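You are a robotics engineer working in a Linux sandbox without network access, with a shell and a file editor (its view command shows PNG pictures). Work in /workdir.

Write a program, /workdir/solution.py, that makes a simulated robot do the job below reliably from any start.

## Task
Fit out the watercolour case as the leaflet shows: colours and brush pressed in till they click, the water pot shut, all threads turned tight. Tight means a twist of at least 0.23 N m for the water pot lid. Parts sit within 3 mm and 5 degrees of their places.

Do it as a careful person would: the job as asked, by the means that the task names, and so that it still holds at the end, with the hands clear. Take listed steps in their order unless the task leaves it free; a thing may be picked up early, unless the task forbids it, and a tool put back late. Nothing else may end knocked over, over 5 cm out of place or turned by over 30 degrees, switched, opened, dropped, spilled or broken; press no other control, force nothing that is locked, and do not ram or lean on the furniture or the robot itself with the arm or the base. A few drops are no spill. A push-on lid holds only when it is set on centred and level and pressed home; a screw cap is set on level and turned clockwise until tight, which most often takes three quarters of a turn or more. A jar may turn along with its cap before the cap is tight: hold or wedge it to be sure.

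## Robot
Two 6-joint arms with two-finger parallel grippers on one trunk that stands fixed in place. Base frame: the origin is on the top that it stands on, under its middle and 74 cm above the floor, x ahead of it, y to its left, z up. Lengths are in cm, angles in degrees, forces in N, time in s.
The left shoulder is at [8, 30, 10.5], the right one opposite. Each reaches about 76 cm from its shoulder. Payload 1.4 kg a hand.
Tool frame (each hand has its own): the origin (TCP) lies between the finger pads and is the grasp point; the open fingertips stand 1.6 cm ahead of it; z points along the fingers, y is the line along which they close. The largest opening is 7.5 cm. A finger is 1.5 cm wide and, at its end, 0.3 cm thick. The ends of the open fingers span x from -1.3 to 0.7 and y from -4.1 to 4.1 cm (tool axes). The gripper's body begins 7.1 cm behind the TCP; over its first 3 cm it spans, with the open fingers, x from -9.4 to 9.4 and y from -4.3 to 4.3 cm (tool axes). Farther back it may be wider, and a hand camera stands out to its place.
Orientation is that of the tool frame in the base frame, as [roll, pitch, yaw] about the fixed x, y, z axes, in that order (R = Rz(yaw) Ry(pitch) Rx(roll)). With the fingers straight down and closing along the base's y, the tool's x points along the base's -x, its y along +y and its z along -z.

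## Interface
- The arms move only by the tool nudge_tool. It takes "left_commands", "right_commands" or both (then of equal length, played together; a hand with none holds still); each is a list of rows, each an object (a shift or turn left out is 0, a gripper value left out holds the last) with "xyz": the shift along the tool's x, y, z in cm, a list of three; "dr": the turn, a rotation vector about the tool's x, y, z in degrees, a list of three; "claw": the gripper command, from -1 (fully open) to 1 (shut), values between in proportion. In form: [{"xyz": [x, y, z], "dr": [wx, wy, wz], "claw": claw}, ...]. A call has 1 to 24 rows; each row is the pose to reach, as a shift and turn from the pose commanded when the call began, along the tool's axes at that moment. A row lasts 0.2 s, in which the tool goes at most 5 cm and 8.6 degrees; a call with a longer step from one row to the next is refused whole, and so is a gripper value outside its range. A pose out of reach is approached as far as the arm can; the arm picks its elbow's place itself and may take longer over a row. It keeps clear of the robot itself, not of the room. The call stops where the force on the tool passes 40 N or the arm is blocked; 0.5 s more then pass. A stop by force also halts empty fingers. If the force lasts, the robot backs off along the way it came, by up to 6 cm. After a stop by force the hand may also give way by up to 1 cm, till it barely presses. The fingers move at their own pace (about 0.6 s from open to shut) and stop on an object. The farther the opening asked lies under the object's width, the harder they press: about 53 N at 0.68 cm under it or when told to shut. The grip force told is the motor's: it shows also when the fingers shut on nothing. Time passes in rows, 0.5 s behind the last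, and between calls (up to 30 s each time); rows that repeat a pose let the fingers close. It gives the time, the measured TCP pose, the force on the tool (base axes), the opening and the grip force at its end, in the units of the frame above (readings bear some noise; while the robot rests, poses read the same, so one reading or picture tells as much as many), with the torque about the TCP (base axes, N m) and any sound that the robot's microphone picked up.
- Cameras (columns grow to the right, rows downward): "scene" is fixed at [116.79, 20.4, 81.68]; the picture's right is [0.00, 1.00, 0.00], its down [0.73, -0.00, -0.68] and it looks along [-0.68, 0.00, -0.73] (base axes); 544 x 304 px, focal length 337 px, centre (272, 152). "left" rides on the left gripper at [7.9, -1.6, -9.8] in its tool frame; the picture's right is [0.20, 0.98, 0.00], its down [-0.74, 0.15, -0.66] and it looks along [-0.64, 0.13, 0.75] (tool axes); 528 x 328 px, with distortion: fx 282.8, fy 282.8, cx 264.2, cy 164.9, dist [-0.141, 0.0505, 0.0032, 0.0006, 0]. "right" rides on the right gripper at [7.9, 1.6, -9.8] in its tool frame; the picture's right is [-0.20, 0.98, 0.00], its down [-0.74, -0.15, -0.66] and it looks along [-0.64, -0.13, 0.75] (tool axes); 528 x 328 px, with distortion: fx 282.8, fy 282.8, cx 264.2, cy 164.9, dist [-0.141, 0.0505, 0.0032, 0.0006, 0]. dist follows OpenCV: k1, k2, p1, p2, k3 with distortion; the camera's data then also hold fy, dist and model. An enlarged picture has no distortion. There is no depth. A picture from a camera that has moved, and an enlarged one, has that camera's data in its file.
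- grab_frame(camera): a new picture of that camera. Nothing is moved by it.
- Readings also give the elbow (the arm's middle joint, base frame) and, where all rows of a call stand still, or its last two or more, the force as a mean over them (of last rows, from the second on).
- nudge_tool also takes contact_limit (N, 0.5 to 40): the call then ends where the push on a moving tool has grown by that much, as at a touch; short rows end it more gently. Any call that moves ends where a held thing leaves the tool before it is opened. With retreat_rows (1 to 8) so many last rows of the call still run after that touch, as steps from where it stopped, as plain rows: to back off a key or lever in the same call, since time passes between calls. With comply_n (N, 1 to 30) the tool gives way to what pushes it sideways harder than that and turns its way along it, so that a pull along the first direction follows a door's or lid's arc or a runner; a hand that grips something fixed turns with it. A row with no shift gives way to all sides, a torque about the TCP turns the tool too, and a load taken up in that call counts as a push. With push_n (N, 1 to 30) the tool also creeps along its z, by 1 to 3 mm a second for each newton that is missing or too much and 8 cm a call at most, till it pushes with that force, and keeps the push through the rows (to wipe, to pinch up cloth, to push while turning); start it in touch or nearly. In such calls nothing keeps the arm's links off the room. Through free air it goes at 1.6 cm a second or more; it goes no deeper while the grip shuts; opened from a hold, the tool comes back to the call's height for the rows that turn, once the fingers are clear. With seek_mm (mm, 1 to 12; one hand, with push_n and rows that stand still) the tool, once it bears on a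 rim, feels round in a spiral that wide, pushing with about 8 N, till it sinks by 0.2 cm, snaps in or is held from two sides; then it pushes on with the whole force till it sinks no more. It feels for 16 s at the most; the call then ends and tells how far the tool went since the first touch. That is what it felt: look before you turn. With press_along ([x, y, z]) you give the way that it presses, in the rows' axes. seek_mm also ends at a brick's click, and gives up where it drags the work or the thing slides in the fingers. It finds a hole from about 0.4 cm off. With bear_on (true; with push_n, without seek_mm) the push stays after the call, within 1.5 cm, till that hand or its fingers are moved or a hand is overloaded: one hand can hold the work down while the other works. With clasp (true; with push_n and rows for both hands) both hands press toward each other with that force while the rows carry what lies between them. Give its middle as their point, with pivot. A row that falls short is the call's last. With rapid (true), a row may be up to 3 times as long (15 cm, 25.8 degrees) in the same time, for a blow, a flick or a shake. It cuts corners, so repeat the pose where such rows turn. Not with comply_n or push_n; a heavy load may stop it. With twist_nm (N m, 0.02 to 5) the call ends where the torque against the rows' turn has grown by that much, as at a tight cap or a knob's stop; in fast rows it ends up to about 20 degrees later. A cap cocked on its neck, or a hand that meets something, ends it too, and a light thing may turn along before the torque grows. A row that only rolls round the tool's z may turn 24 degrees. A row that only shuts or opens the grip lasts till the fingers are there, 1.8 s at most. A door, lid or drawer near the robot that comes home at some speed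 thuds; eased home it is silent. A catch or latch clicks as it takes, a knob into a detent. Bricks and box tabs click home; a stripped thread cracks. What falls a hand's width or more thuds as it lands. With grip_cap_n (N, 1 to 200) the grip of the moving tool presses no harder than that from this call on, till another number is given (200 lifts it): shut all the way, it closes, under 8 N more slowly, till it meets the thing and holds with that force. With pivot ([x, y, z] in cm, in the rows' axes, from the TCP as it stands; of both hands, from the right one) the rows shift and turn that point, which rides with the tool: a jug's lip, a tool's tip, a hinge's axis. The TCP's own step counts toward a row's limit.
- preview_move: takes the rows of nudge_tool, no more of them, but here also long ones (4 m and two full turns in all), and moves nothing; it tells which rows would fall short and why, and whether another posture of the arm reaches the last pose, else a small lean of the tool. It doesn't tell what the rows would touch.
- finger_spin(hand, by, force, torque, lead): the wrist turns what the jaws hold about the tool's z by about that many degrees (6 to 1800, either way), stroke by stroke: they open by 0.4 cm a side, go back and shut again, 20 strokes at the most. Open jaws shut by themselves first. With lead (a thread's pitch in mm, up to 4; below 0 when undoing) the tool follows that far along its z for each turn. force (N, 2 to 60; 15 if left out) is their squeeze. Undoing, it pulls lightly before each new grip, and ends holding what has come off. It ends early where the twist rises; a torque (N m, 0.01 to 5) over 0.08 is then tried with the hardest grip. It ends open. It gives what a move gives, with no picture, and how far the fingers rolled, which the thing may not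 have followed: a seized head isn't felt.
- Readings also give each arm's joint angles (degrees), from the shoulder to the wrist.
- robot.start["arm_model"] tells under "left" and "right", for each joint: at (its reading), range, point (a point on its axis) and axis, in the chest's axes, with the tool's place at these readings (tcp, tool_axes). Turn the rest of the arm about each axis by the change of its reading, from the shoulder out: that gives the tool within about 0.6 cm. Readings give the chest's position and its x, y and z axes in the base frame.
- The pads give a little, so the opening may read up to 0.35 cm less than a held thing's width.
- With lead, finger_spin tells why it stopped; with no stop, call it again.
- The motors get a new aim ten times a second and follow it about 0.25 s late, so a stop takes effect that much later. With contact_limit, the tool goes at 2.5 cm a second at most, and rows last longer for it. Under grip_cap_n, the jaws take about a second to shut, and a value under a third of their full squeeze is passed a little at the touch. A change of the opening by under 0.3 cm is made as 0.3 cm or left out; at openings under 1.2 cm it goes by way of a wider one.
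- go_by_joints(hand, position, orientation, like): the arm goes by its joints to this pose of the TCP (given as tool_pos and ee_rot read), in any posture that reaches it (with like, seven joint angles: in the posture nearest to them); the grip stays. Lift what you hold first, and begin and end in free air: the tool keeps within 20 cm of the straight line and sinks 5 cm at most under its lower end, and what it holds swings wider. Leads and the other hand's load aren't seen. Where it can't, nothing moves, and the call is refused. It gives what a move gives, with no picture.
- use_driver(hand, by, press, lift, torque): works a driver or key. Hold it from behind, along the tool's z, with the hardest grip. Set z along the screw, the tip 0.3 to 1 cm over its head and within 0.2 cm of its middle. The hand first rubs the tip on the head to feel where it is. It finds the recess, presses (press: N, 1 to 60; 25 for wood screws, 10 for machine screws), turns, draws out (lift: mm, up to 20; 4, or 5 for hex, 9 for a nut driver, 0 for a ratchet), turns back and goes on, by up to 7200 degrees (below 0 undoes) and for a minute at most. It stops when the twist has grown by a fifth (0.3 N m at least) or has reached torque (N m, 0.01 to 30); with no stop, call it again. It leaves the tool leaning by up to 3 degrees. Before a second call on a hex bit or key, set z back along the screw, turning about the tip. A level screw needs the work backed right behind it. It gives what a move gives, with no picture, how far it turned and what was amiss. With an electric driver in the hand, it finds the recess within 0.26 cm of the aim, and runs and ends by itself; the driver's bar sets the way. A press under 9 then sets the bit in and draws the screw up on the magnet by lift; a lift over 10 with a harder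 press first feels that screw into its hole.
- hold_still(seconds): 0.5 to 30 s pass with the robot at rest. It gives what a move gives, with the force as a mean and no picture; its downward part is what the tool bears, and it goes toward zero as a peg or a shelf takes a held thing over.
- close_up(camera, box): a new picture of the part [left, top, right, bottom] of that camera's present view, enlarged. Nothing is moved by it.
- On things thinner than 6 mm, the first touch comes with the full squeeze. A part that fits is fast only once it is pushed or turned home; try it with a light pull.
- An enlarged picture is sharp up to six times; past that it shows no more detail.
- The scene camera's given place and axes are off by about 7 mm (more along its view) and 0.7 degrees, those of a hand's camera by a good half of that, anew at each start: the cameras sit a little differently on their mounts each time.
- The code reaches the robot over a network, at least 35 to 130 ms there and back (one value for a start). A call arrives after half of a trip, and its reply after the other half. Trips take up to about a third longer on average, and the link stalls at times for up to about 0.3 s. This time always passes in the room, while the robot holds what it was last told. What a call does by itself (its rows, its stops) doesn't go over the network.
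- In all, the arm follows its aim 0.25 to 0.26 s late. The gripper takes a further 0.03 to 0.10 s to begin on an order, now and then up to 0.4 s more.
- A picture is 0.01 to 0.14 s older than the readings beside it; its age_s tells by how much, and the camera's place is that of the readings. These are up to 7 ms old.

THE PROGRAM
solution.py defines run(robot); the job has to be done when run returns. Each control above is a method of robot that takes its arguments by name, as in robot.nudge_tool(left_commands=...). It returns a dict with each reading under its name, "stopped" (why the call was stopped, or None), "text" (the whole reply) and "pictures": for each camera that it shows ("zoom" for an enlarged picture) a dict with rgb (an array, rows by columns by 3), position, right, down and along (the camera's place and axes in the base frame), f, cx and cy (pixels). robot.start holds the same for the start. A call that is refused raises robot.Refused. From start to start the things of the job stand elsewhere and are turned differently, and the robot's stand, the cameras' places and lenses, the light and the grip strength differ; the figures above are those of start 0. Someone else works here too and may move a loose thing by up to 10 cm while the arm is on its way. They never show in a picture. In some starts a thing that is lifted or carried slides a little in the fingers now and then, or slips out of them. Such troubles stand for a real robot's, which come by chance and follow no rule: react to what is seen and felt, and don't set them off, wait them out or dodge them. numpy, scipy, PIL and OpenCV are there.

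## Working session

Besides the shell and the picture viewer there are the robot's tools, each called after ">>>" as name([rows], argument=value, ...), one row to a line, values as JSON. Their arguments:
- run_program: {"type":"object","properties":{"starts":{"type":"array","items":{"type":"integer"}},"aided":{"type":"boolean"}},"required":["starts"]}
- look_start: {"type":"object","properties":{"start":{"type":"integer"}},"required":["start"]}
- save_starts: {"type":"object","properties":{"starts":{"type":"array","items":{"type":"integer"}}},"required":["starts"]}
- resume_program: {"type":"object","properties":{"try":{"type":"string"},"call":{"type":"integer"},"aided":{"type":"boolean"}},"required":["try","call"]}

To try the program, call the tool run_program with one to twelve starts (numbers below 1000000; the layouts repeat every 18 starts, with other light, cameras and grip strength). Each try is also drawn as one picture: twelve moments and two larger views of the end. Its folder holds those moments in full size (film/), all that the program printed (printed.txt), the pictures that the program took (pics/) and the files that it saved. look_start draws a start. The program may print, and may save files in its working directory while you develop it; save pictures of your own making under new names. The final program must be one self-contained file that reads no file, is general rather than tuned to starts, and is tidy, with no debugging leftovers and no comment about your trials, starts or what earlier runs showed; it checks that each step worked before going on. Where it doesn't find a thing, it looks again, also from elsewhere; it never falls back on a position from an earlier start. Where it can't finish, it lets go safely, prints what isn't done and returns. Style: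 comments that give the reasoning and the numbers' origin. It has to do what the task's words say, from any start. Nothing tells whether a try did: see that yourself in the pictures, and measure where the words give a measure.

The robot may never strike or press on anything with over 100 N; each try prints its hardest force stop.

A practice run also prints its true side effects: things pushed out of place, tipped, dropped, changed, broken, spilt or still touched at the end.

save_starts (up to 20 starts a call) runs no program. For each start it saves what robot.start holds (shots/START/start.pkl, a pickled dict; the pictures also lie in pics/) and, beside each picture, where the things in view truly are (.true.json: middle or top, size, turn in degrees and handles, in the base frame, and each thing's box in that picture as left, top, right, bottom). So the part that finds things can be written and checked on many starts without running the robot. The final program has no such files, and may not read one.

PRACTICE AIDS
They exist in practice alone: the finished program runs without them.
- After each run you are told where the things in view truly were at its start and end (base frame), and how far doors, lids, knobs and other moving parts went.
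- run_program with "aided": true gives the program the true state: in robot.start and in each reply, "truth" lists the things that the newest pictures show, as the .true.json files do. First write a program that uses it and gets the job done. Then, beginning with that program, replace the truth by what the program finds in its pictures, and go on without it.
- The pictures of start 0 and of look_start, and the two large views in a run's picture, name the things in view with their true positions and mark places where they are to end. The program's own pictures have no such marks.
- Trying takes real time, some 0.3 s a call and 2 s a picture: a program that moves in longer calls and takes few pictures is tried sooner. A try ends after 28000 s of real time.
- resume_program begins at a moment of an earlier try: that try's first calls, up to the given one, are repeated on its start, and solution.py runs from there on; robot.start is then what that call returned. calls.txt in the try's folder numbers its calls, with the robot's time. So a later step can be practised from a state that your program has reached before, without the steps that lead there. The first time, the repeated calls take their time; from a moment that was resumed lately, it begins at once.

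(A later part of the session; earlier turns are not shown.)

```bash
cd /workdir; ls -R runs/002_start0; cat runs/002_start0/calls.txt; python3 -c "
from PIL import Image
import glob
fs=sorted(glob.glob('runs/002_start0/pics/*zoom*.png'))
W,H=544,304
im=Image.new('RGB',(W*3,H*3))
for k,f in enumerate(fs):
    im.paste(Image.open(f),((k%3)*W,(k//3)*H))
im.save('tmp/a.png')
"
```

```text
runs/002_start0:
calls.txt
film
film.png
pics
printed.txt
solution.py

runs/002_start0/film:
00_0s.png
01_0s.png
02_0s.png
03_0s.png
04_0s.png
05_0s.png
06_1s.png
07_1s.png
08_1s.png
09_1s.png
10_1s.png
11_1s.png

runs/002_start0/pics:
000_left.json
000_left.png
000_right.json
000_right.png
000_scene.json
000_scene.png
001_zoom.json
001_zoom.png
002_zoom.json
002_zoom.png
003_zoom.json
003_zoom.png
004_zoom.json
004_zoom.png
005_zoom.json
005_zoom.png
006_zoom.json
006_zoom.png
007_zoom.json
007_zoom.png
008_zoom.json
008_zoom.png
009_zoom.json
009_zoom.png
1 0.0 s close_up
2 0.1 s close_up
3 0.2 s close_up
4 0.2 s close_up
5 0.3 s close_up
6 0.3 s close_up
7 0.4 s close_up
8 0.5 s close_up
9 0.5 s close_up
```

View /workdir/tmp/a.png

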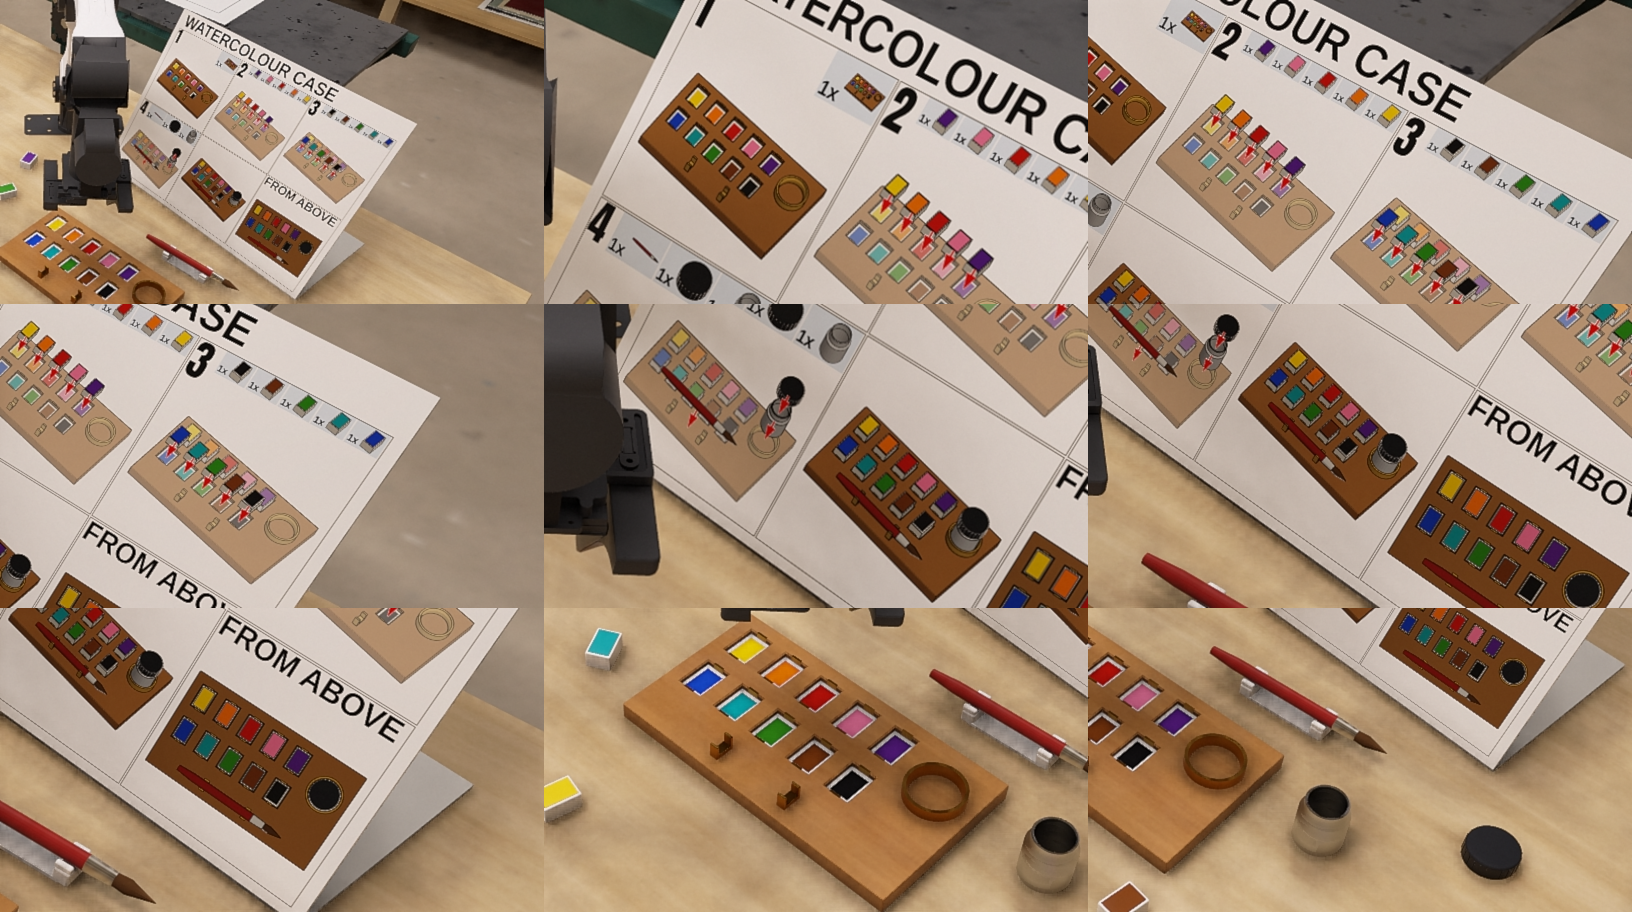

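View /workdir/runs/002_start0/film.png

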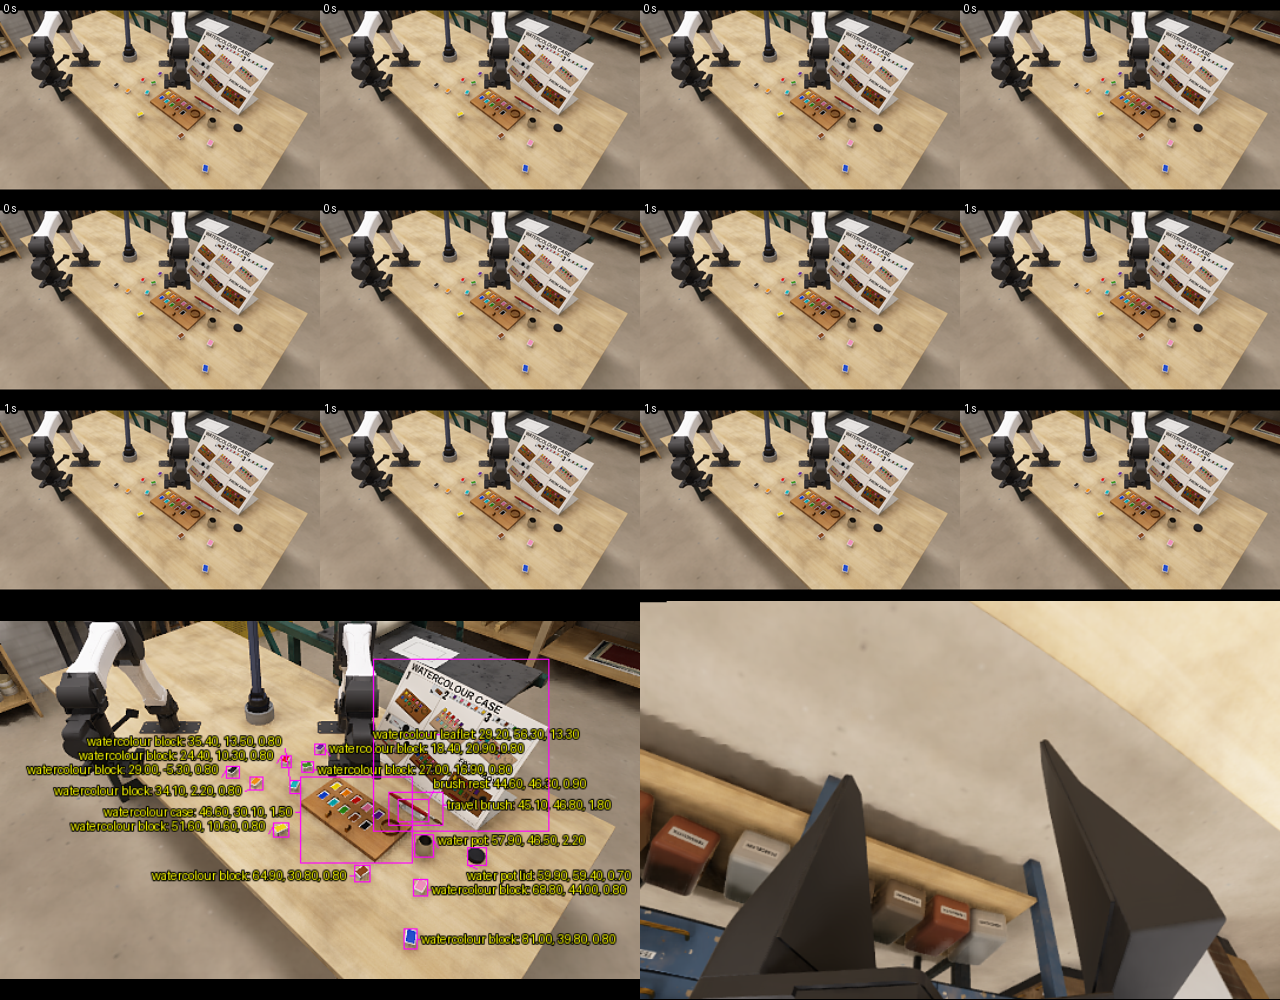

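```bash
cd /workdir; cat > tmp/reach.py <<'E'
import json,pickle,numpy as np
for s in range(18):
    th={}
    blocks=[]
    for cam in ('scene','left','right'):
        d=json.load(open(f'shots/{s}/pics/000_{cam}.true.json'))
        for t in d['things']:
            if t['name']=='watercolour block':
                if t['centre'] not in [b['centre'] for b in blocks]: blocks.append(t)
            elif 'size' in t: th[t['name']]=t
    c=th['watercolour case']
    side=1 if c['centre'][1]>0 else -1
    b=np.array([6,30*side]); o=np.array([6,-30*side])
    def pol(t,b=b):
        v=np.array(t['centre'][:2])-b
        az=np.degrees(np.arctan2(v[1],v[0]))
        return f"{np.hypot(*v):.0f}/{(t['yaw']-az+90)%180-90:.0f}"
    print(s,'case',pol(c),'other',pol(c,o),'pot',pol(th['water pot']),pol(th['water pot'],o),'lid',pol(th['water pot lid']),'brush',pol(th['travel brush']),'blocks',' '.join(pol(t) for t in blocks))
E
python3 tmp/reach.py
cat > solution.py <<'E'
import pickle
def run(robot):
    for b in ([170,190,390,304],[290,190,390,304],[110,0,230,130]):
        r=robot.close_up(camera='scene',box=b)
    r=robot.nudge_tool(left_commands=[{'xyz':[0,0,-2]},{'xyz':[0,0,-4]}])
    print(r['text']); print(r.keys()); print(r['pictures'].keys())
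    r=robot.preview_move(left_commands=[{'xyz':[-60,0,0]}])
    print(r['text']); print(r.keys())
    r=robot.hold_still(seconds=0.5)
    print(r['text']); print(r.keys())
    r=robot.grab_frame(camera='left')
    print(r['text']); print(r.keys())
E
```

```text
0 case 41/45 other 73/-11 pot 54/33 92/-5 lid 61/35 brush 43/24 blocks 50/55 40/-79 27/-58 64/44 15/-83 76/66 34/-79 25/53 59/36 42/-66
1 case 38/-55 other 74/-1 pot 61/-12 91/29 lid 65/-5 brush 47/-55 blocks 22/-84 33/-66 28/-82 55/10 43/-78 57/-14 15/-20 29/-83 40/-41 9/-82
2 case 41/32 other 71/-26 pot 62/41 90/-1 lid 66/31 brush 35/32 blocks 35/49 19/-22 26/-78 68/39 71/48 48/62 26/-76 55/53 25/81
3 case 38/-34 other 73/21 pot 56/-56 82/-9 lid 65/0 brush 48/-33 blocks 21/-26 15/59 32/62 57/-11 37/75 71/-60 22/-84 29/-71 42/-64 17/-87
4 case 37/-31 other 79/16 pot 59/-42 95/-5 lid 65/13 brush 39/-43 blocks 19/-64 21/83 21/-59 52/-11 31/-56 68/-38 11/15 25/-51 47/-6 11/53
5 case 43/40 other 73/-15 pot 56/9 94/-28 lid 61/28 brush 35/23 blocks 48/57 26/-73 23/-68 66/50 24/68 70/55 47/75 37/63 58/59 44/-77
6 case 19/50 other 52/-25 pot 26/-59 74/-10 lid 31/-29 brush 28/81 blocks 34/-13 51/67 29/27 44/15 22/-3 42/42 36/13 17/87 32/26
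7 case 19/50 other 52/-26 pot 31/-81 75/-31 lid 35/-66 brush 34/55 blocks 26/-37 55/66 50/65 24/-38 40/75 13/-10 32/38 39/7 18/-79 51/-3
8 case 42/32 other 75/-21 pot 56/32 98/-1 lid 61/-3 brush 36/26 blocks 35/30 16/78 21/0 64/61 18/78 68/53 42/89 23/27 62/-3 29/43
9 case 43/52 other 72/-5 pot 53/15 95/-20 lid 60/37 brush 40/23 blocks 44/52 21/-20 33/89 64/10 18/76 73/68 26/71 26/62 54/24 39/74
10 case 20/42 other 50/-26 pot 25/-63 72/-11 lid 33/-27 brush 31/63 blocks 33/19 40/55 48/9 37/38 38/50 20/-81 43/-22
11 case 37/-35 other 74/19 pot 59/-24 94/15 lid 66/-29 brush 51/-54 blocks 20/85 30/-79 38/-37 56/1 21/81 66/22 21/73 28/68 52/-28 21/88
12 case 43/65 other 77/14 pot 57/7 101/-24 lid 66/11 brush 41/25 blocks 32/81 24/-75 68/13 21/46 76/65 39/46 27/73 66/33 38/44
13 case 37/-32 other 72/24 pot 59/-31 92/8 lid 63/-16 brush 54/-36 blocks 14/-89 36/55 28/-62 51/1 35/74 61/-44 12/-58 26/-87 40/-50 34/75
14 case 43/-35 other 81/11 pot 65/-34 96/3 lid 60/-30 brush 48/-44 blocks 25/-78 30/-42 30/-45 55/-15 40/-62 71/-41 16/-48 30/-68 50/-14 14/-69
15 case 42/67 other 71/10 pot 54/29 95/-6 lid 64/5 brush 34/23 blocks 40/70 25/-61 24/-55 65/60 21/80 68/17 35/-83 32/-73 58/42 26/54
16 case 37/-36 other 74/18 pot 56/-50 94/-12 lid 66/-36 brush 53/-40 blocks 16/-82 34/-87 40/-71 51/-12 35/-53 65/-2 28/-79 19/-53 41/-17 15/72
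17 case 38/-32 other 74/21 pot 57/-10 92/29 lid 63/-20 brush 51/-54 blocks 16/-60 20/-51 27/-75 48/14 26/-87 72/-55 12/-65 44/70 41/-30 15/-57
```

>>> run_program(starts=[9])

```text
start 9: the program ran to its end; ended at 2 s after 7 calls; force stops 0; side effects: none; picture: runs/003_start9/film.png
truly, at the start (base frame, cm): watercolour case middle [48.9, 27.3, 1.5], turned 48.0 degrees; water pot middle [54.6, 51.4, 2.2], turned 39.0 degrees; watercolour block middle [43.9, 6.7, 0.8], turned 20.0 degrees; watercolour block middle [15.2, 11.2, 0.8], turned 96.0 degrees; watercolour block middle [33.7, 12.3, 0.8], turned 56.0 degrees; watercolour block middle [68.1, 47.1, 0.8], turned 25.0 degrees; watercolour block middle [20.3, 18.7, 0.8], turned 38.0 degrees; watercolour block middle [78.1, 44.1, 0.8], turned 79.0 degrees; watercolour block middle [21.9, 9.7, 0.8], turned 19.0 degrees; watercolour block middle [29.6, 19.6, 0.8], turned 38.0 degrees; watercolour block middle [58.7, 42.4, 0.8], turned 37.0 degrees; watercolour block middle [32.2, 0.6, 0.8], turned 26.0 degrees; water pot lid middle [61.0, 55.1, 0.7], turned -118.0 degrees; travel brush middle [43.9, 42.8, 1.8], turned 42.0 degrees; watercolour leaflet middle [29.7, 52.8, 13.3], turned 55.0 degrees; etching press bed middle [-25.5, 59.4, 11.4], slid to 0.0 (shut 0.0, open 38.0)
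truly, at the end (base frame, cm): watercolour case middle [48.9, 27.3, 1.5], turned 48.0 degrees; water pot middle [54.6, 51.4, 2.2], turned 39.0 degrees; watercolour block middle [43.9, 6.7, 0.8], turned 20.0 degrees; watercolour block middle [15.2, 11.2, 0.8], turned 96.0 degrees; watercolour block middle [33.7, 12.3, 0.8], turned 56.0 degrees; watercolour block middle [68.1, 47.1, 0.8], turned 25.0 degrees; watercolour block middle [20.3, 18.7, 0.8], turned 38.0 degrees; watercolour block middle [78.1, 44.1, 0.8], turned 79.0 degrees; watercolour block middle [21.9, 9.7, 0.8], turned 19.0 degrees; watercolour block middle [29.6, 19.6, 0.8], turned 38.0 degrees; watercolour block middle [58.7, 42.4, 0.8], turned 37.0 degrees; watercolour block middle [32.2, 0.6, 0.8], turned 26.0 degrees; water pot lid middle [61.0, 55.1, 0.7], turned -118.0 degrees; travel brush middle [43.9, 42.8, 1.8], turned 42.0 degrees; watercolour leaflet middle [29.7, 52.8, 13.3], turned 55.0 degrees; etching press bed middle [-25.5, 59.4, 11.4], slid to 0.0 (shut 0.0, open 38.0)
truly, parts that move: etching press bed slides from 0 (shut) to 380 (open) mm: 0 at the start, 0 to 0 on the way, 0 at the end
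er_width: 7.49
left_finger_force: 0.0
left_joint angles: [-74.0, -1.7, 0.0, 101.1, 78.6, 88.8, -73.5]
left_elbow: [6.3, 31.2, 36.88]
right_tool_pos: [39.98, -29.28, 12.22]
right_ee_rot: [179.0, -0.3, -179.3]
right_wrist_force: [0.7, 0.7, -0.3]
right_moment: [0.05, -0.03, 0.01]
right_gripper_width: 7.49
right_finger_force: 0.1
right_joint angles: [0.7, 25.5, 0.0, 73.9, 80.9, 89.0, 0.0]
right_elbow: [19.41, -29.81, 34.3]
left joints allow a turn about the tool's z of: [40.0, -210.0]
chest position: [-0.02, 0.0, 10.5]
chest axes: [[1.0, 0.0, 0.0], [0.0, 1.0, 0.0], [0.0, 0.0, 1.0]]
dict_keys(['stopped', 'text', 't', 'left_tool_pos', 'left_ee_rot', 'left_wrist_force', 'left_moment', 'left_gripper_width', 'left_finger_force', 'left_joint angles', 'left_elbow', 'right_tool_pos', 'right_ee_rot', 'right_wrist_force', 'right_moment', 'right_gripper_width', 'right_finger_force', 'right_joint angles', 'right_elbow', "left joints allow a turn about the tool's z of", 'chest position', 'chest axes', 'pictures'])
dict_keys([])
left hand would fall short: row 1 (row 1: joint 4 at its end (1 is at the shoulder); short by 38.0 cm and 0.0 degrees; no clear posture reaches the last pose from here)
dict_keys(['stopped', 'text', 'left hand would fall short', 'pictures'])
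t: 2.3
left_tool_pos: [9.31, 55.61, 14.73]
left_ee_rot: [179.3, 1.4, -179.5]
left_wrist_force: [0.1, -1.0, -2.3]
left_mean force: [-0.2, -1.43, -2.65]
left_moment: [0.11, -0.03, -0.01]
left_gripper_width: 7.49
left_finger_force: 0.2
left_joint angles: [-74.0, -1.7, 0.0, 101.0, 79.7, 88.8, -73.5]
left_elbow: [6.3, 31.2, 36.88]
right_tool_pos: [39.98, -29.28, 12.22]
right_ee_rot: [179.0, -0.3, -179.3]
right_wrist_force: [-0.8, -0.1, 0.9]
right_mean force: [0.04, 0.07, -0.09]
right_moment: [0.0, -0.04, -0.01]
right_gripper_width: 7.49
right_finger_force: 0.1
right_joint angles: [0.7, 25.5, 0.0, 73.9, 80.9, 89.0, 0.0]
right_elbow: [19.41, -29.81, 34.3]
chest position: [-0.02, 0.0, 10.5]
chest axes: [[1.0, 0.0, 0.0], [0.0, 1.0, 0.0], [0.0, 0.0, 1.0]]
dict_keys(['stopped', 'text', 't', 'left_tool_pos', 'left_ee_rot', 'left_wrist_force', 'left_mean force', 'left_moment', 'left_gripper_width', 'left_finger_force', 'left_joint angles', 'left_elbow', 'right_tool_pos', 'right_ee_rot', 'right_wrist_force', 'right_mean force', 'right_moment', 'right_gripper_width', 'right_finger_force', 'right_joint angles', 'right_elbow', 'chest position', 'chest axes', 'pictures'])
taken
dict_keys(['stopped', 'text', 'taken', 'pictures'])
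```

```bash
cd /workdir; cat > tmp/mont.py <<'E'
import sys
from PIL import Image, ImageDraw
import os
def mont(fs,out='tmp/a.png',cols=3,scale=1.0):
    ims=[Image.open(f).convert('RGB') for f in fs]
    if scale!=1: ims=[i.resize((int(i.width*scale),int(i.height*scale)),Image.LANCZOS) for i in ims]
    W=max(i.width for i in ims);H=max(i.height for i in ims)
    rows=(len(ims)+cols-1)//cols
    im=Image.new('RGB',(W*min(cols,len(ims)),H*rows))
    for k,(i,f) in enumerate(zip(ims,fs)):
        ImageDraw.Draw(i).text((2,2),os.path.basename(f)[:-4],fill=(255,0,255))
        im.paste(i,((k%cols)*W,(k//cols)*H))
    im.save(out)
if __name__=='__main__':
    a=sys.argv[1:]
    cols=3;scale=1.0
    while a[0].startswith('-'):
        if a[0]=='-c': cols=int(a[1])
        if a[0]=='-s': scale=float(a[1])
        a=a[2:]
    mont(a,cols=cols,scale=scale)
E
python3 tmp/mont.py -c 2 runs/003_start9/pics/*zoom.png runs/003_start9/pics/00[1-9]*left.png
```

```text
(no output)
```

View /workdir/tmp/a.png

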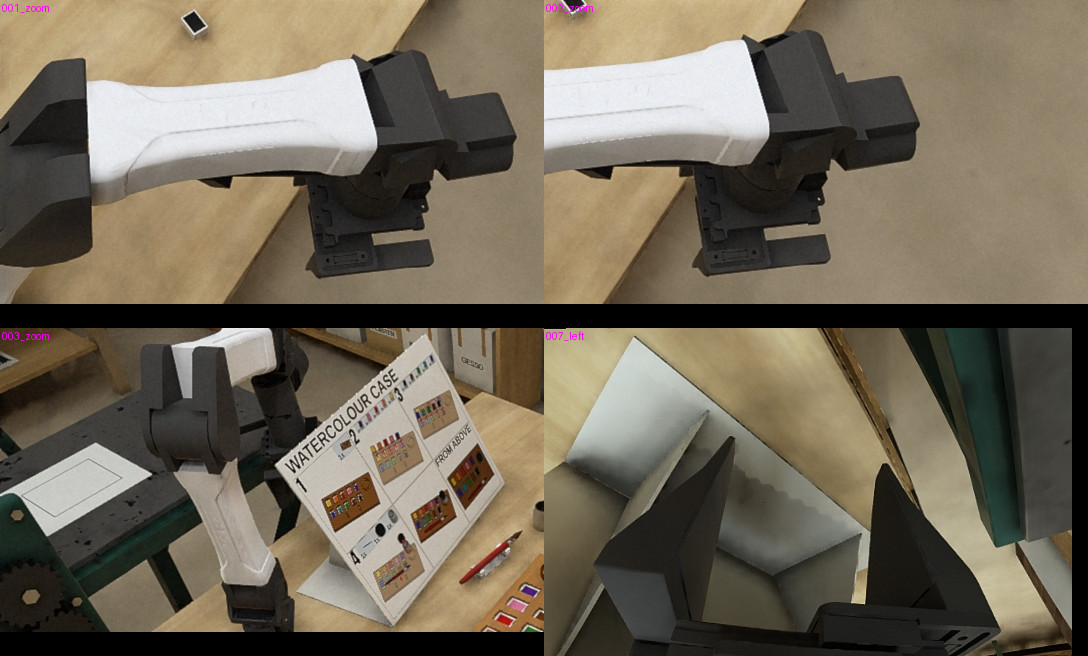

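```bash
cd /workdir; cat > tmp/kin0.py <<'E'
import pickle,numpy as np
from scipy.spatial.transform import Rotation as Ro
np.set_printoptions(precision=3,suppress=True,linewidth=150)
def rot(ax,d): return Ro.from_rotvec(np.array(ax)*np.radians(d)).as_matrix()
def model_at(m,q):
    P=[np.array(p,float) for p in m['point']]+[np.array(m['tcp'])]
    A=[np.array(a,float) for a in m['axis']]
    T=np.array(m['tool_axes']).T
    for i in range(7):
        if not A[i].any(): continue
        R=rot(A[i]/np.linalg.norm(A[i]),q[i]-m['at'][i])
        for j in range(i+1,8): P[j]=P[i]+R@(P[j]-P[i])
        for j in range(i+1,7): A[j]=R@A[j]
        T=R@T
    return np.array(P),np.array(A),T
for s in (0,1,9):
    st=pickle.load(open(f'shots/{s}/start.pkl','rb'))
    for h in ('left','right'):
        m=st['arm_model'][h]
        P,A,T=model_at(m,[0,0,0,90,90,90,0])
        print(s,h,m['range']);print(np.c_[P[:7],A]);print(P[7],T.ravel())
        print(np.array(m['tcp'])+st['chest position']-st[h+'_tool_pos'], np.abs(np.array(m['tool_axes']).T-Ro.from_euler('xyz',st[h+'_ee_rot'],degrees=True).as_matrix()).max())
        pic=st['pictures'][h]
        R=Ro.from_euler('xyz',st[h+'_ee_rot'],degrees=True).as_matrix()
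        print('cam',R.T@(pic['position']-st[h+'_tool_pos']),R.T@pic['right'],R.T@pic['along'],pic['f'],pic['fy'],pic['cx'],pic['cy'],pic['dist'],pic['rgb'].shape)
for s in range(18):
    st=pickle.load(open(f'shots/{s}/start.pkl','rb'))
    for h in ('left','right'):
        pic=st['pictures'][h]
        R=Ro.from_euler('xyz',st[h+'_ee_rot'],degrees=True).as_matrix()
        print(s,h,R.T@(pic['position']-st[h+'_tool_pos']),R.T@pic['along'],pic['f'],pic['rgb'].shape, st[h+'_joint angles'])
E
python3 tmp/kin0.py
```

```text
0 left [[-148.0, 173.0], [-88.0, 118.0], [0.0, 0.0], [2.0, 175.0], [-88.0, 88.0], [2.0, 178.0], [-118.0, 118.0]]
[[ 6.    30.    -4.09   0.     0.    -1.   ]
 [ 8.    30.002  0.     0.     1.     0.   ]
 [ 8.    30.002  0.     0.     0.     0.   ]
 [ 7.996 29.996 26.404  0.     1.     0.   ]
 [32.502 29.998 32.399  0.     1.     0.   ]
 [36.452 30.002 24.998  1.    -0.     0.   ]
 [32.504 29.993 21.468 -0.     0.     1.   ]]
[28.106 29.995  8.367] [-1.  0.  0.  0.  1. -0. -0. -0. -1.]
[0.   0.   0.01] 0.0006850279528409203
cam [ 7.781 -1.598 -9.84 ] [ 0.205  0.979 -0.001] [-0.642  0.135  0.755] 282.8 282.8 264.2 164.9 [-0.141  0.051  0.003  0.001  0.   ] (328, 528, 3)
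0 right [[-148.0, 173.0], [-88.0, 118.0], [0.0, 0.0], [2.0, 175.0], [-88.0, 88.0], [2.0, 178.0], [-118.0, 118.0]]
[[  6.    -30.     -4.09    0.      0.      1.   ]
 [  8.    -30.001  -0.     -0.      1.      0.   ]
 [  8.    -30.001  -0.      0.      0.      0.   ]
 [  7.998 -29.998  26.407  -0.      1.      0.   ]
 [ 32.492 -29.997  32.406  -0.      1.      0.   ]
 [ 36.449 -29.998  24.999  -1.     -0.      0.   ]
 [ 32.493 -29.998  21.475  -0.      0.     -1.   ]]
[ 28.097 -29.999   8.378] [-1. -0. -0. -0.  1.  0.  0.  0. -1.]
[ 0.01 -0.01  0.  ] 0.0008533346808953846
cam [ 7.853  1.47  -9.668] [-0.203  0.979 -0.   ] [-0.643 -0.133  0.754] 282.8 282.8 264.2 164.9 [-0.141  0.051  0.003  0.001  0.   ] (328, 528, 3)
1 left [[-148.0, 173.0], [-88.0, 118.0], [0.0, 0.0], [2.0, 175.0], [-88.0, 88.0], [2.0, 178.0], [-118.0, 118.0]]
[[ 6.    30.    -4.09   0.     0.    -1.   ]
 [ 8.004 29.994  0.    -0.     1.     0.   ]
 [ 8.004 29.994  0.     0.     0.     0.   ]
 [ 7.998 29.998 26.4   -0.     1.     0.   ]
 [32.505 29.995 32.399 -0.     1.     0.   ]
 [36.455 29.999 25.001  1.     0.    -0.   ]
 [32.504 30.001 21.468 -0.    -0.     1.   ]]
[28.097 30.003  8.369] [-1. -0.  0.  0.  1.  0.  0.  0. -1.]
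[-0.01 -0.01 -0.02] 0.0005735176666666047
cam [ 7.863 -1.533 -9.83 ] [ 0.204  0.979 -0.001] [-0.642  0.135  0.755] 282.8 282.8 264.2 164.9 [-0.141  0.051  0.003  0.001  0.   ] (328, 528, 3)
1 right [[-148.0, 173.0], [-88.0, 118.0], [0.0, 0.0], [2.0, 175.0], [-88.0, 88.0], [2.0, 178.0], [-118.0, 118.0]]
[[  6.    -30.     -4.09    0.      0.      1.   ]
 [  7.999 -29.994   0.     -0.      1.      0.   ]
 [  7.999 -29.994   0.      0.      0.      0.   ]
 [  7.996 -29.994  26.407  -0.      1.     -0.   ]
 [ 32.492 -29.998  32.409  -0.      1.     -0.   ]
 [ 36.443 -29.999  25.007  -1.     -0.      0.   ]
 [ 32.496 -29.999  21.479   0.     -0.     -1.   ]]
[ 28.1   -30.004   8.371] [-1. -0.  0. -0.  1. -0. -0. -0. -1.]
[ 0.01 -0.02  0.  ] 0.0006099918695196571
cam [ 7.686  1.603 -9.693] [-0.201  0.98  -0.001] [-0.643 -0.131  0.755] 282.8 282.8 264.2 164.9 [-0.141  0.051  0.003  0.001  0.   ] (328, 528, 3)
9 left [[-148.0, 173.0], [-88.0, 118.0], [0.0, 0.0], [2.0, 175.0], [-88.0, 88.0], [2.0, 178.0], [-118.0, 118.0]]
[[ 6.    30.    -4.09   0.     0.    -1.   ]
 [ 7.997 29.999  0.     0.     1.     0.   ]
 [ 7.997 29.999  0.     0.     0.     0.   ]
 [ 7.998 29.996 26.402  0.     1.    -0.   ]
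 [32.496 30.    32.405  0.     1.    -0.   ]
 [36.45  30.002 25.004  1.    -0.     0.   ]
 [32.502 29.996 21.471 -0.     0.     1.   ]]
[28.101 29.997  8.376] [-1.  0.  0.  0.  1. -0. -0. -0. -1.]
[-0.02  0.    0.  ] 0.0007769483078731501
cam [ 7.749 -1.62  -9.803] [ 0.203  0.979 -0.001] [-0.641  0.134  0.756] 282.8 282.8 264.2 164.9 [-0.141  0.051  0.003  0.001  0.   ] (328, 528, 3)
9 right [[-148.0, 173.0], [-88.0, 118.0], [0.0, 0.0], [2.0, 175.0], [-88.0, 88.0], [2.0, 178.0], [-118.0, 118.0]]
[[  6.    -30.     -4.09    0.      0.      1.   ]
 [  8.    -29.993   0.      0.      1.      0.   ]
 [  8.    -29.993   0.      0.      0.      0.   ]
 [  7.999 -30.001  26.399   0.      1.      0.   ]
 [ 32.498 -29.997  32.404   0.      1.      0.   ]
 [ 36.456 -30.001  25.     -1.      0.     -0.   ]
 [ 32.499 -29.997  21.473   0.      0.     -1.   ]]
[ 28.106 -29.998   8.373] [-1.  0.  0.  0.  1.  0. -0.  0. -1.]
[-0.01 -0.01  0.  ] 0.0005928921477514597
cam [ 7.872  1.464 -9.651] [-0.203  0.979  0.   ] [-0.642 -0.133  0.755] 282.8 282.8 264.2 164.9 [-0.141  0.051  0.003  0.001  0.   ] (328, 528, 3)
0 left [ 7.781 -1.598 -9.84 ] [-0.642  0.135  0.755] 282.8 (328, 528, 3) [0.6, 24.8, 0.0, 76.3, 78.6, 88.8, 1.2]
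0 right [ 7.853  1.47  -9.668] [-0.643 -0.133  0.754] 282.8 (328, 528, 3) [0.6, 25.6, 0.0, 73.7, 80.8, 88.8, 0.4]
1 left [ 7.863 -1.533 -9.83 ] [-0.642  0.135  0.755] 282.8 (328, 528, 3) [11.9, 24.6, 0.0, 75.6, 79.8, 89.0, 11.4]
1 right [ 7.686  1.603 -9.693] [-0.643 -0.131  0.755] 282.8 (328, 528, 3) [-62.4, 22.8, 0.0, 79.2, 78.1, 90.2, -61.4]
2 left [ 7.805 -1.58  -9.809] [-0.643  0.133  0.754] 282.8 (328, 528, 3) [0.7, 24.8, 0.0, 76.5, 78.9, 89.1, 1.1]
2 right [ 7.763  1.502 -9.641] [-0.644 -0.133  0.753] 282.8 (328, 528, 3) [0.7, 25.7, 0.0, 73.7, 81.3, 89.0, 0.9]
3 left [ 7.961 -1.63  -9.812] [-0.643  0.134  0.754] 282.8 (328, 528, 3) [11.9, 24.6, 0.0, 74.4, 80.8, 88.7, 11.2]
3 right [ 7.771  1.76  -9.674] [-0.642 -0.133  0.755] 282.8 (328, 528, 3) [-62.4, 22.6, 0.0, 79.4, 78.6, 90.0, -61.1]
4 left [ 7.891 -1.56  -9.795] [-0.645  0.134  0.753] 282.8 (328, 528, 3) [11.0, 3.8, 0.0, 99.1, 76.6, 88.8, 10.8]
4 right [ 7.772  1.598 -9.686] [-0.644 -0.133  0.754] 282.8 (328, 528, 3) [-62.3, 22.8, 0.0, 79.3, 78.7, 90.1, -61.3]
5 left [ 7.793 -1.585 -9.81 ] [-0.643  0.134  0.754] 282.8 (328, 528, 3) [0.5, 24.8, 0.0, 74.6, 81.2, 88.9, 1.0]
5 right [ 7.809  1.508 -9.687] [-0.643 -0.133  0.754] 282.8 (328, 528, 3) [0.6, 25.5, 0.0, 73.8, 81.2, 89.0, 1.2]
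6 left [ 7.805 -1.663 -9.797] [-0.643  0.133  0.755] 282.8 (328, 528, 3) [0.6, 24.9, 0.0, 76.4, 78.4, 89.0, 1.1]
6 right [ 7.933  1.501 -9.664] [-0.643 -0.133  0.754] 282.8 (328, 528, 3) [0.6, 25.5, 0.0, 74.0, 81.1, 88.8, 1.2]
7 left [ 7.786 -1.561 -9.825] [-0.643  0.133  0.755] 282.8 (328, 528, 3) [0.6, 24.9, 0.0, 76.4, 78.4, 89.0, 0.9]
7 right [ 7.821  1.512 -9.71 ] [-0.641 -0.134  0.755] 282.8 (328, 528, 3) [0.6, 25.5, 0.0, 73.8, 80.9, 89.1, 0.9]
8 left [ 7.903 -1.706 -9.795] [-0.644  0.133  0.753] 282.8 (328, 528, 3) [0.6, 24.8, 0.0, 76.5, 78.8, 88.9, 1.1]
8 right [ 7.959  1.67  -9.723] [-0.645 -0.133  0.753] 282.8 (328, 528, 3) [0.5, 25.6, 0.0, 73.9, 80.8, 88.7, 0.9]
9 left [ 7.749 -1.62  -9.803] [-0.641  0.134  0.756] 282.8 (328, 528, 3) [-74.0, -1.8, 0.0, 108.9, 71.6, 88.9, -73.6]
9 right [ 7.872  1.464 -9.651] [-0.642 -0.133  0.755] 282.8 (328, 528, 3) [0.6, 25.5, 0.0, 73.9, 80.9, 89.0, 0.0]
10 left [ 7.824 -1.728 -9.807] [-0.643  0.133  0.754] 282.8 (328, 528, 3) [0.7, 24.8, 0.0, 76.5, 78.4, 88.8, 0.9]
10 right [ 8.028  1.626 -9.651] [-0.642 -0.133  0.755] 282.8 (328, 528, 3) [0.5, 25.5, 0.0, 74.0, 81.0, 88.9, 1.0]
11 left [ 7.83  -1.57  -9.794] [-0.643  0.134  0.754] 282.8 (328, 528, 3) [11.8, 24.8, 0.0, 73.0, 82.2, 88.8, 11.2]
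11 right [ 7.813  1.504 -9.716] [-0.643 -0.132  0.754] 282.8 (328, 528, 3) [-59.0, 2.2, 0.0, 103.1, 76.2, 90.2, -58.1]
12 left [ 7.761 -1.668 -9.803] [-0.643  0.135  0.754] 282.8 (328, 528, 3) [0.6, 24.8, 0.0, 77.1, 78.0, 88.9, 0.9]
12 right [ 7.934  1.514 -9.685] [-0.644 -0.131  0.754] 282.8 (328, 528, 3) [0.5, 25.7, 0.0, 73.8, 81.1, 89.1, 1.1]
13 left [ 7.847 -1.535 -9.805] [-0.643  0.132  0.755] 282.8 (328, 528, 3) [11.9, 24.6, 0.0, 76.8, 78.8, 89.1, 11.3]
13 right [ 7.745  1.576 -9.648] [-0.643 -0.134  0.754] 282.8 (328, 528, 3) [-62.5, 22.8, 0.0, 79.3, 78.2, 90.0, -61.3]
14 left [ 7.925 -1.617 -9.826] [-0.642  0.134  0.754] 282.8 (328, 528, 3) [11.8, 24.7, 0.0, 74.4, 80.9, 89.0, 11.3]
14 right [ 7.797  1.732 -9.682] [-0.643 -0.132  0.754] 282.8 (328, 528, 3) [-62.4, 22.3, 0.0, 79.3, 79.4, 90.2, -61.1]
15 left [ 7.897 -1.57  -9.85 ] [-0.642  0.135  0.755] 282.8 (328, 528, 3) [-61.9, 20.8, 0.0, 81.7, 76.0, 89.1, -61.3]
15 right [ 7.734  1.685 -9.644] [-0.643 -0.132  0.754] 282.8 (328, 528, 3) [0.6, 25.4, 0.0, 73.9, 81.0, 89.1, 1.0]
16 left [ 7.943 -1.637 -9.797] [-0.643  0.133  0.755] 282.8 (328, 528, 3) [11.8, 24.9, 0.0, 72.2, 82.6, 89.0, 11.4]
16 right [ 7.818  1.725 -9.686] [-0.642 -0.133  0.755] 282.8 (328, 528, 3) [-62.5, 22.9, 0.0, 79.2, 78.2, 90.2, -61.3]
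17 left [ 7.881 -1.696 -9.811] [-0.644  0.133  0.754] 282.8 (328, 528, 3) [11.8, 24.8, 0.0, 74.2, 81.1, 88.9, 11.4]
17 right [ 7.944  1.718 -9.687] [-0.643 -0.134  0.754] 282.8 (328, 528, 3) [-62.4, 22.6, 0.0, 79.4, 78.9, 90.2, -61.3]
```

```bash
mkdir -p /workdir/dev; cd /workdir; cat > dev/explib.py <<'E'
import numpy as np, pickle, cv2, time
from scipy.spatial.transform import Rotation as Ro
np.set_printoptions(precision=2,suppress=True,linewidth=170)
def rx(a): c,s=np.cos(np.radians(a)),np.sin(np.radians(a)); return np.array([[1,0,0],[0,c,-s],[0,s,c]])
def ry(a): c,s=np.cos(np.radians(a)),np.sin(np.radians(a)); return np.array([[c,0,s],[0,1,0],[-s,0,c]])
def rz(a): c,s=np.cos(np.radians(a)),np.sin(np.radians(a)); return np.array([[c,-s,0],[s,c,0],[0,0,1]])
def pose(R,p):
    T=np.eye(4);T[:3,:3]=R;T[:3,3]=p;return T
inv=np.linalg.inv
R0=np.diag([-1.,1,-1])
SG={'left':-1,'right':1}
LO=np.array([-148,-88,13.8,-88,-88,-118.]);HI=np.array([148,118,175,88,88,118.])
def fk(h,q):
    Z=rz(q[0]);S=np.array([6,-30*SG[h],10.5])+Z@[2,0,0]
    E=S+Z@ry(q[1])@[0,0,26.4];Wr=E+Z@ry(q[1]+q[2]-90)@[24.5,0,6]
    A=Z@ry(q[1]+q[2]+q[3]-180);W=Wr+A@[0,0,-7.4]
    R=A@rx(-q[4])@R0@rz(q[5])
    return pose(R,W+R@[4.4,0,16.625])
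def ik(h,T):
    R=T[:3,:3];W=T[:3,3]-R@[4.4,0,16.625]-[6,-30*SG[h],10.5]
    az=np.degrees(np.arctan2(W[1],W[0]))
    a,b,c=Ro.from_matrix(rz(-az)@R@R0).as_euler('YXZ',degrees=True)
    w=rz(-az)@W-[2,0,0]-ry(a)@[0,0,-7.4]
    d=np.hypot(w[0],w[2]);L1,L2=26.4,np.hypot(24.5,6)
    ce=(d*d-L1*L1-L2*L2)/(2*L1*L2)
    if abs(ce)>1: return None
    e=np.arccos(ce)
    sh=np.degrees(np.arctan2(w[0],w[2])-np.arctan2(L2*np.sin(e),L1+L2*np.cos(e)))
    el=np.degrees(e+np.arctan2(6,24.5))
    return np.array([az,sh,el,a+180-sh-el,-b,-c])
def ok(q,m=0): return q is not None and (q>=LO+m).all() and (q<=HI-m).all()
def tool(p,yaw,tilt=0):
    "yaw: azimuth of tool -x; tilt: fingers lean toward that azimuth"
    return pose(rz(yaw)@ry(-tilt)@R0,p)
def rd(r,h): return pose(Ro.from_euler('xyz',r[h+'_ee_rot'],degrees=True).as_matrix(),r[h+'_tool_pos'])
def jq(r,h):
    j=r[h+'_joint angles'];s=SG[h]
    return np.array([s*j[0],j[1],j[3],j[4],s*(j[5]-90),s*j[6]])
def dif(A,B):
    "B-A in base axes"
    return np.r_[B[:3,3]-A[:3,3],Ro.from_matrix(B[:3,:3]@A[:3,:3].T).as_rotvec(degrees=True)]
def interp(A,B,t):
    d=dif(A,B);return pose(Ro.from_rotvec(d[3:]*t,degrees=True).as_matrix()@A[:3,:3],A[:3,3]+d[:3]*t)
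LOG=[]
class Arm:
    def __init__(s,robot,h):
        s.robot=robot;s.h=h;s.r=robot.start;s.cmd=rd(s.r,h)
    @property
    def T(s): return rd(s.r,s.h)
    def rows(s,Ts,claw=None,**kw):
        for i in range(0,len(Ts),24):
            rows=[]
            for T in Ts[i:i+24]:
                D=inv(s.cmd)@T
                row={'xyz':[float(x) for x in D[:3,3]],'dr':[float(x) for x in Ro.from_matrix(D[:3,:3]).as_rotvec(degrees=True)]}
                if claw is not None: row['claw']=float(claw)
                rows.append(row)
            s.r=s.robot.nudge_tool(**{s.h+'_commands':rows},**kw)
            s.cmd=Ts[i:i+24][-1]
            LOG.append(('move',s.h,s.cmd,{k:v for k,v in s.r.items() if k!='pictures'}))
            if s.r['stopped']: print('STOP',s.r['stopped']);break
        return s.r
    def line(s,T,step=3.,turn=6.,hold=0,**kw):
        d=dif(s.cmd,T);n=int(max(np.linalg.norm(d[:3])/step,np.linalg.norm(d[3:])/turn))+1
        return s.rows([interp(s.cmd,T,(i+1)/n) for i in range(n)]+[T]*hold,**kw)
    def joint(s,T,**kw):
        qa,qb=ik(s.h,s.cmd),ik(s.h,T)
        assert ok(qb),qb
        n=1
        while True:
            Ts=[fk(s.h,qa+(qb-qa)*i/n) for i in range(n+1)]
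            ds=[dif(a,b) for a,b in zip(Ts,Ts[1:])]
            if max(max(np.linalg.norm(d[:3])/4,np.linalg.norm(d[3:])/7.5) for d in ds)<=1: break
            n+=1
        return s.rows(Ts[1:],**kw)
    def gbj(s,T):
        s.r=s.robot.go_by_joints(hand=s.h,position=[float(x) for x in T[:3,3]],orientation=[float(x) for x in Ro.from_matrix(T[:3,:3]).as_euler('xyz',degrees=True)])
        s.cmd=T
    def claw(s,w,**kw):
        return s.rows([s.cmd],claw=1-2*w/7.5,**kw)
    def show(s,t=''):
        print(t,'t',s.r['t'],'err',dif(s.cmd,s.T),'q',jq(s.r,s.h),'F',s.r[s.h+'_wrist_force'],'w',s.r[s.h+'_gripper_width'],s.r[s.h+'_finger_force'])
    def pic(s,box=None,cam=None):
        cam=cam or s.h
        r=s.robot.grab_frame(camera=cam) if box is None else s.robot.close_up(camera=cam,box=box)
        p=r['pictures'][cam if box is None else 'zoom']
        LOG.append(('pic',s.h,s.cmd,{k:v for k,v in s.r.items() if k!='pictures'},p,r.get('truth'),cam))
        return p
    def extra(s):
        return [l for l in s.r['text'].split('\n') if not l.startswith(('left_','right_','chest','t:','left joints','right joints'))]
def save(): pickle.dump(LOG,open('log.pkl','wb'))
E
cat > dev/e1.py <<'E'
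def run(robot):
    a=Arm(robot,'left')
    print(dif(fk('left',jq(robot.start,'left')),a.T), ik('left',a.T))
    a.gbj(tool([40,25,16],0,0)); a.show('gbj'); print(a.extra())
    a.pic([250,20,370,140],'scene')
    for yaw in (-45,-90):
        a.joint(tool([40,15,16],yaw,0)); a.show('yaw'); a.pic([210,20,330,140],'scene')
    a.joint(tool([40,15,16],-90,45)); a.show('yaw'); a.pic([220,20,340,140],'scene')
    a.claw(0); a.show('shut'); a.pic([220,20,340,140],'scene');a.pic()
    a.claw(2.2); a.show('2.2'); a.pic([220,20,340,140],'scene');a.pic()
    a.claw(7.5)
    for p,yaw,tilt in (([44,27,12],45,0),([44,27,12],-45,0),([44,29,10],45,-20),([44,30,8],0,-30),([46,27,6],-45,0),([42,30,6],45,0)):
        T=tool(p,yaw,tilt)
        if not ok(ik('left',T)): print('no',p,yaw,tilt,ik('left',T));continue
        a.joint(T); a.show('view'); a.pic()
        a.pic([132,20,396,184])
    # small steps
    T=tool([42,25,8],0,10);a.joint(T);a.show('base')
    for ax in range(3):
        for k in (1,2,3,4,5,6,5,4,3,2,1,0,-1,-2,0):
            U=T.copy();U[ax,3]+=0.1*k;a.rows([U]);print(ax,k,dif(T,a.T),jq(a.r,'left'))
    save()
E
cat dev/explib.py dev/e1.py > solution.py
```

```text
(no output)
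```

>>> run_program(starts=[0], aided=true)

```text
start 0: the program crashed; ended at 0 s after 1 calls; force stops 0; side effects: none; picture: runs/004_start0/film.png
truly, at the start (base frame, cm): watercolour case middle [46.6, 30.1, 1.5], turned 45.0 degrees; water pot middle [57.9, 46.5, 2.2], turned 51.0 degrees; watercolour block middle [51.6, 10.6, 0.8], turned 32.0 degrees; watercolour block middle [34.1, 2.2, 0.8], turned 56.0 degrees; watercolour block middle [24.4, 10.3, 0.8], turned 75.0 degrees; watercolour block middle [68.8, 44.0, 0.8], turned 57.0 degrees; watercolour block middle [18.4, 20.9, 0.8], turned 61.0 degrees; watercolour block middle [81.0, 39.8, 0.8], turned 73.0 degrees; watercolour block middle [35.4, 13.5, 0.8], turned 72.0 degrees; watercolour block middle [27.0, 16.9, 0.8], turned 21.0 degrees; watercolour block middle [64.9, 30.8, 0.8], turned 37.0 degrees; watercolour block middle [29.0, -5.3, 0.8], turned 57.0 degrees; water pot lid middle [59.9, 59.4, 0.7], turned -116.0 degrees; travel brush middle [45.1, 46.8, 1.8], turned 47.0 degrees; brush rest middle [44.6, 46.3, 0.9], turned 47.0 degrees; watercolour leaflet middle [29.2, 56.3, 13.3], turned 39.0 degrees
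truly, at the end (base frame, cm): watercolour case middle [46.6, 30.1, 1.5], turned 45.0 degrees; water pot middle [57.9, 46.5, 2.2], turned 51.0 degrees; watercolour block middle [51.6, 10.6, 0.8], turned 32.0 degrees; watercolour block middle [34.1, 2.2, 0.8], turned 56.0 degrees; watercolour block middle [24.4, 10.3, 0.8], turned 75.0 degrees; watercolour block middle [68.8, 44.0, 0.8], turned 57.0 degrees; watercolour block middle [18.4, 20.9, 0.8], turned 61.0 degrees; watercolour block middle [81.0, 39.8, 0.8], turned 73.0 degrees; watercolour block middle [35.4, 13.5, 0.8], turned 72.0 degrees; watercolour block middle [27.0, 16.9, 0.8], turned 21.0 degrees; watercolour block middle [64.9, 30.8, 0.8], turned 37.0 degrees; watercolour block middle [29.0, -5.3, 0.8], turned 57.0 degrees; water pot lid middle [59.9, 59.4, 0.7], turned -116.0 degrees; travel brush middle [45.1, 46.8, 1.8], turned 47.0 degrees; brush rest middle [44.6, 46.3, 0.9], turned 47.0 degrees; watercolour leaflet middle [29.2, 56.3, 13.3], turned 39.0 degrees
[-0.01 -0.03 -0.    0.01 -0.03 -0.1 ] [-0.66 24.75 76.38 78.55  1.19 -1.16]
Traceback (most recent call last):
  File "solution.py", line 95, in run
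    a.gbj(tool([40,25,16],0,0)); a.show('gbj'); print(a.extra())
    ~~~~~^^^^^^^^^^^^^^^^^^^^^^
  File "solution.py", line 77, in gbj
    s.r=s.robot.go_by_joints(hand=s.h,position=[float(x) for x in T[:3,3]],orientation=[float(x) for x in Ro.from_matrix(T[:3,:3]).as_euler('xyz',degrees=True)])
        ~~~~~~~~~~~~~~~~~~~~^^^^^^^^^^^^^^^^^^^^^^^^^^^^^^^^^^^^^^^^^^^^^^^^^^^^^^^^^^^^^^^^^^^^^^^^^^^^^^^^^^^^^^^^^^^^^^^^^^^^^^^^^^^^^^^^^^^^^^^^^^^^^^^^^^^^^
Refused: it found no way there; nothing moved
```

```bash
cd /workdir; d=$(ls -d runs/* | tail -1); cat $d/printed.txt; ls $d; python3 tmp/mont.py -c 3 $(ls $d/pics/*.png | tail -n +4 | head -9)
```

```text
[-0.01 -0.03 -0.    0.01 -0.03 -0.1 ] [-0.66 24.75 76.38 78.55  1.19 -1.16]
Traceback (most recent call last):
  File "solution.py", line 95, in run
    a.gbj(tool([40,25,16],0,0)); a.show('gbj'); print(a.extra())
    ~~~~~^^^^^^^^^^^^^^^^^^^^^^
  File "solution.py", line 77, in gbj
    s.r=s.robot.go_by_joints(hand=s.h,position=[float(x) for x in T[:3,3]],orientation=[float(x) for x in Ro.from_matrix(T[:3,:3]).as_euler('xyz',degrees=True)])
        ~~~~~~~~~~~~~~~~~~~~^^^^^^^^^^^^^^^^^^^^^^^^^^^^^^^^^^^^^^^^^^^^^^^^^^^^^^^^^^^^^^^^^^^^^^^^^^^^^^^^^^^^^^^^^^^^^^^^^^^^^^^^^^^^^^^^^^^^^^^^^^^^^^^^^^^^^
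Refused: it found no way there; nothing moved
film
film.png
pics
printed.txt
solution.pyTraceback (most recent call last):
  File "/workdir/tmp/mont.py", line 17, in <module>
    while a[0].startswith('-'):
          ~^^^
IndexError: list index out of range
```

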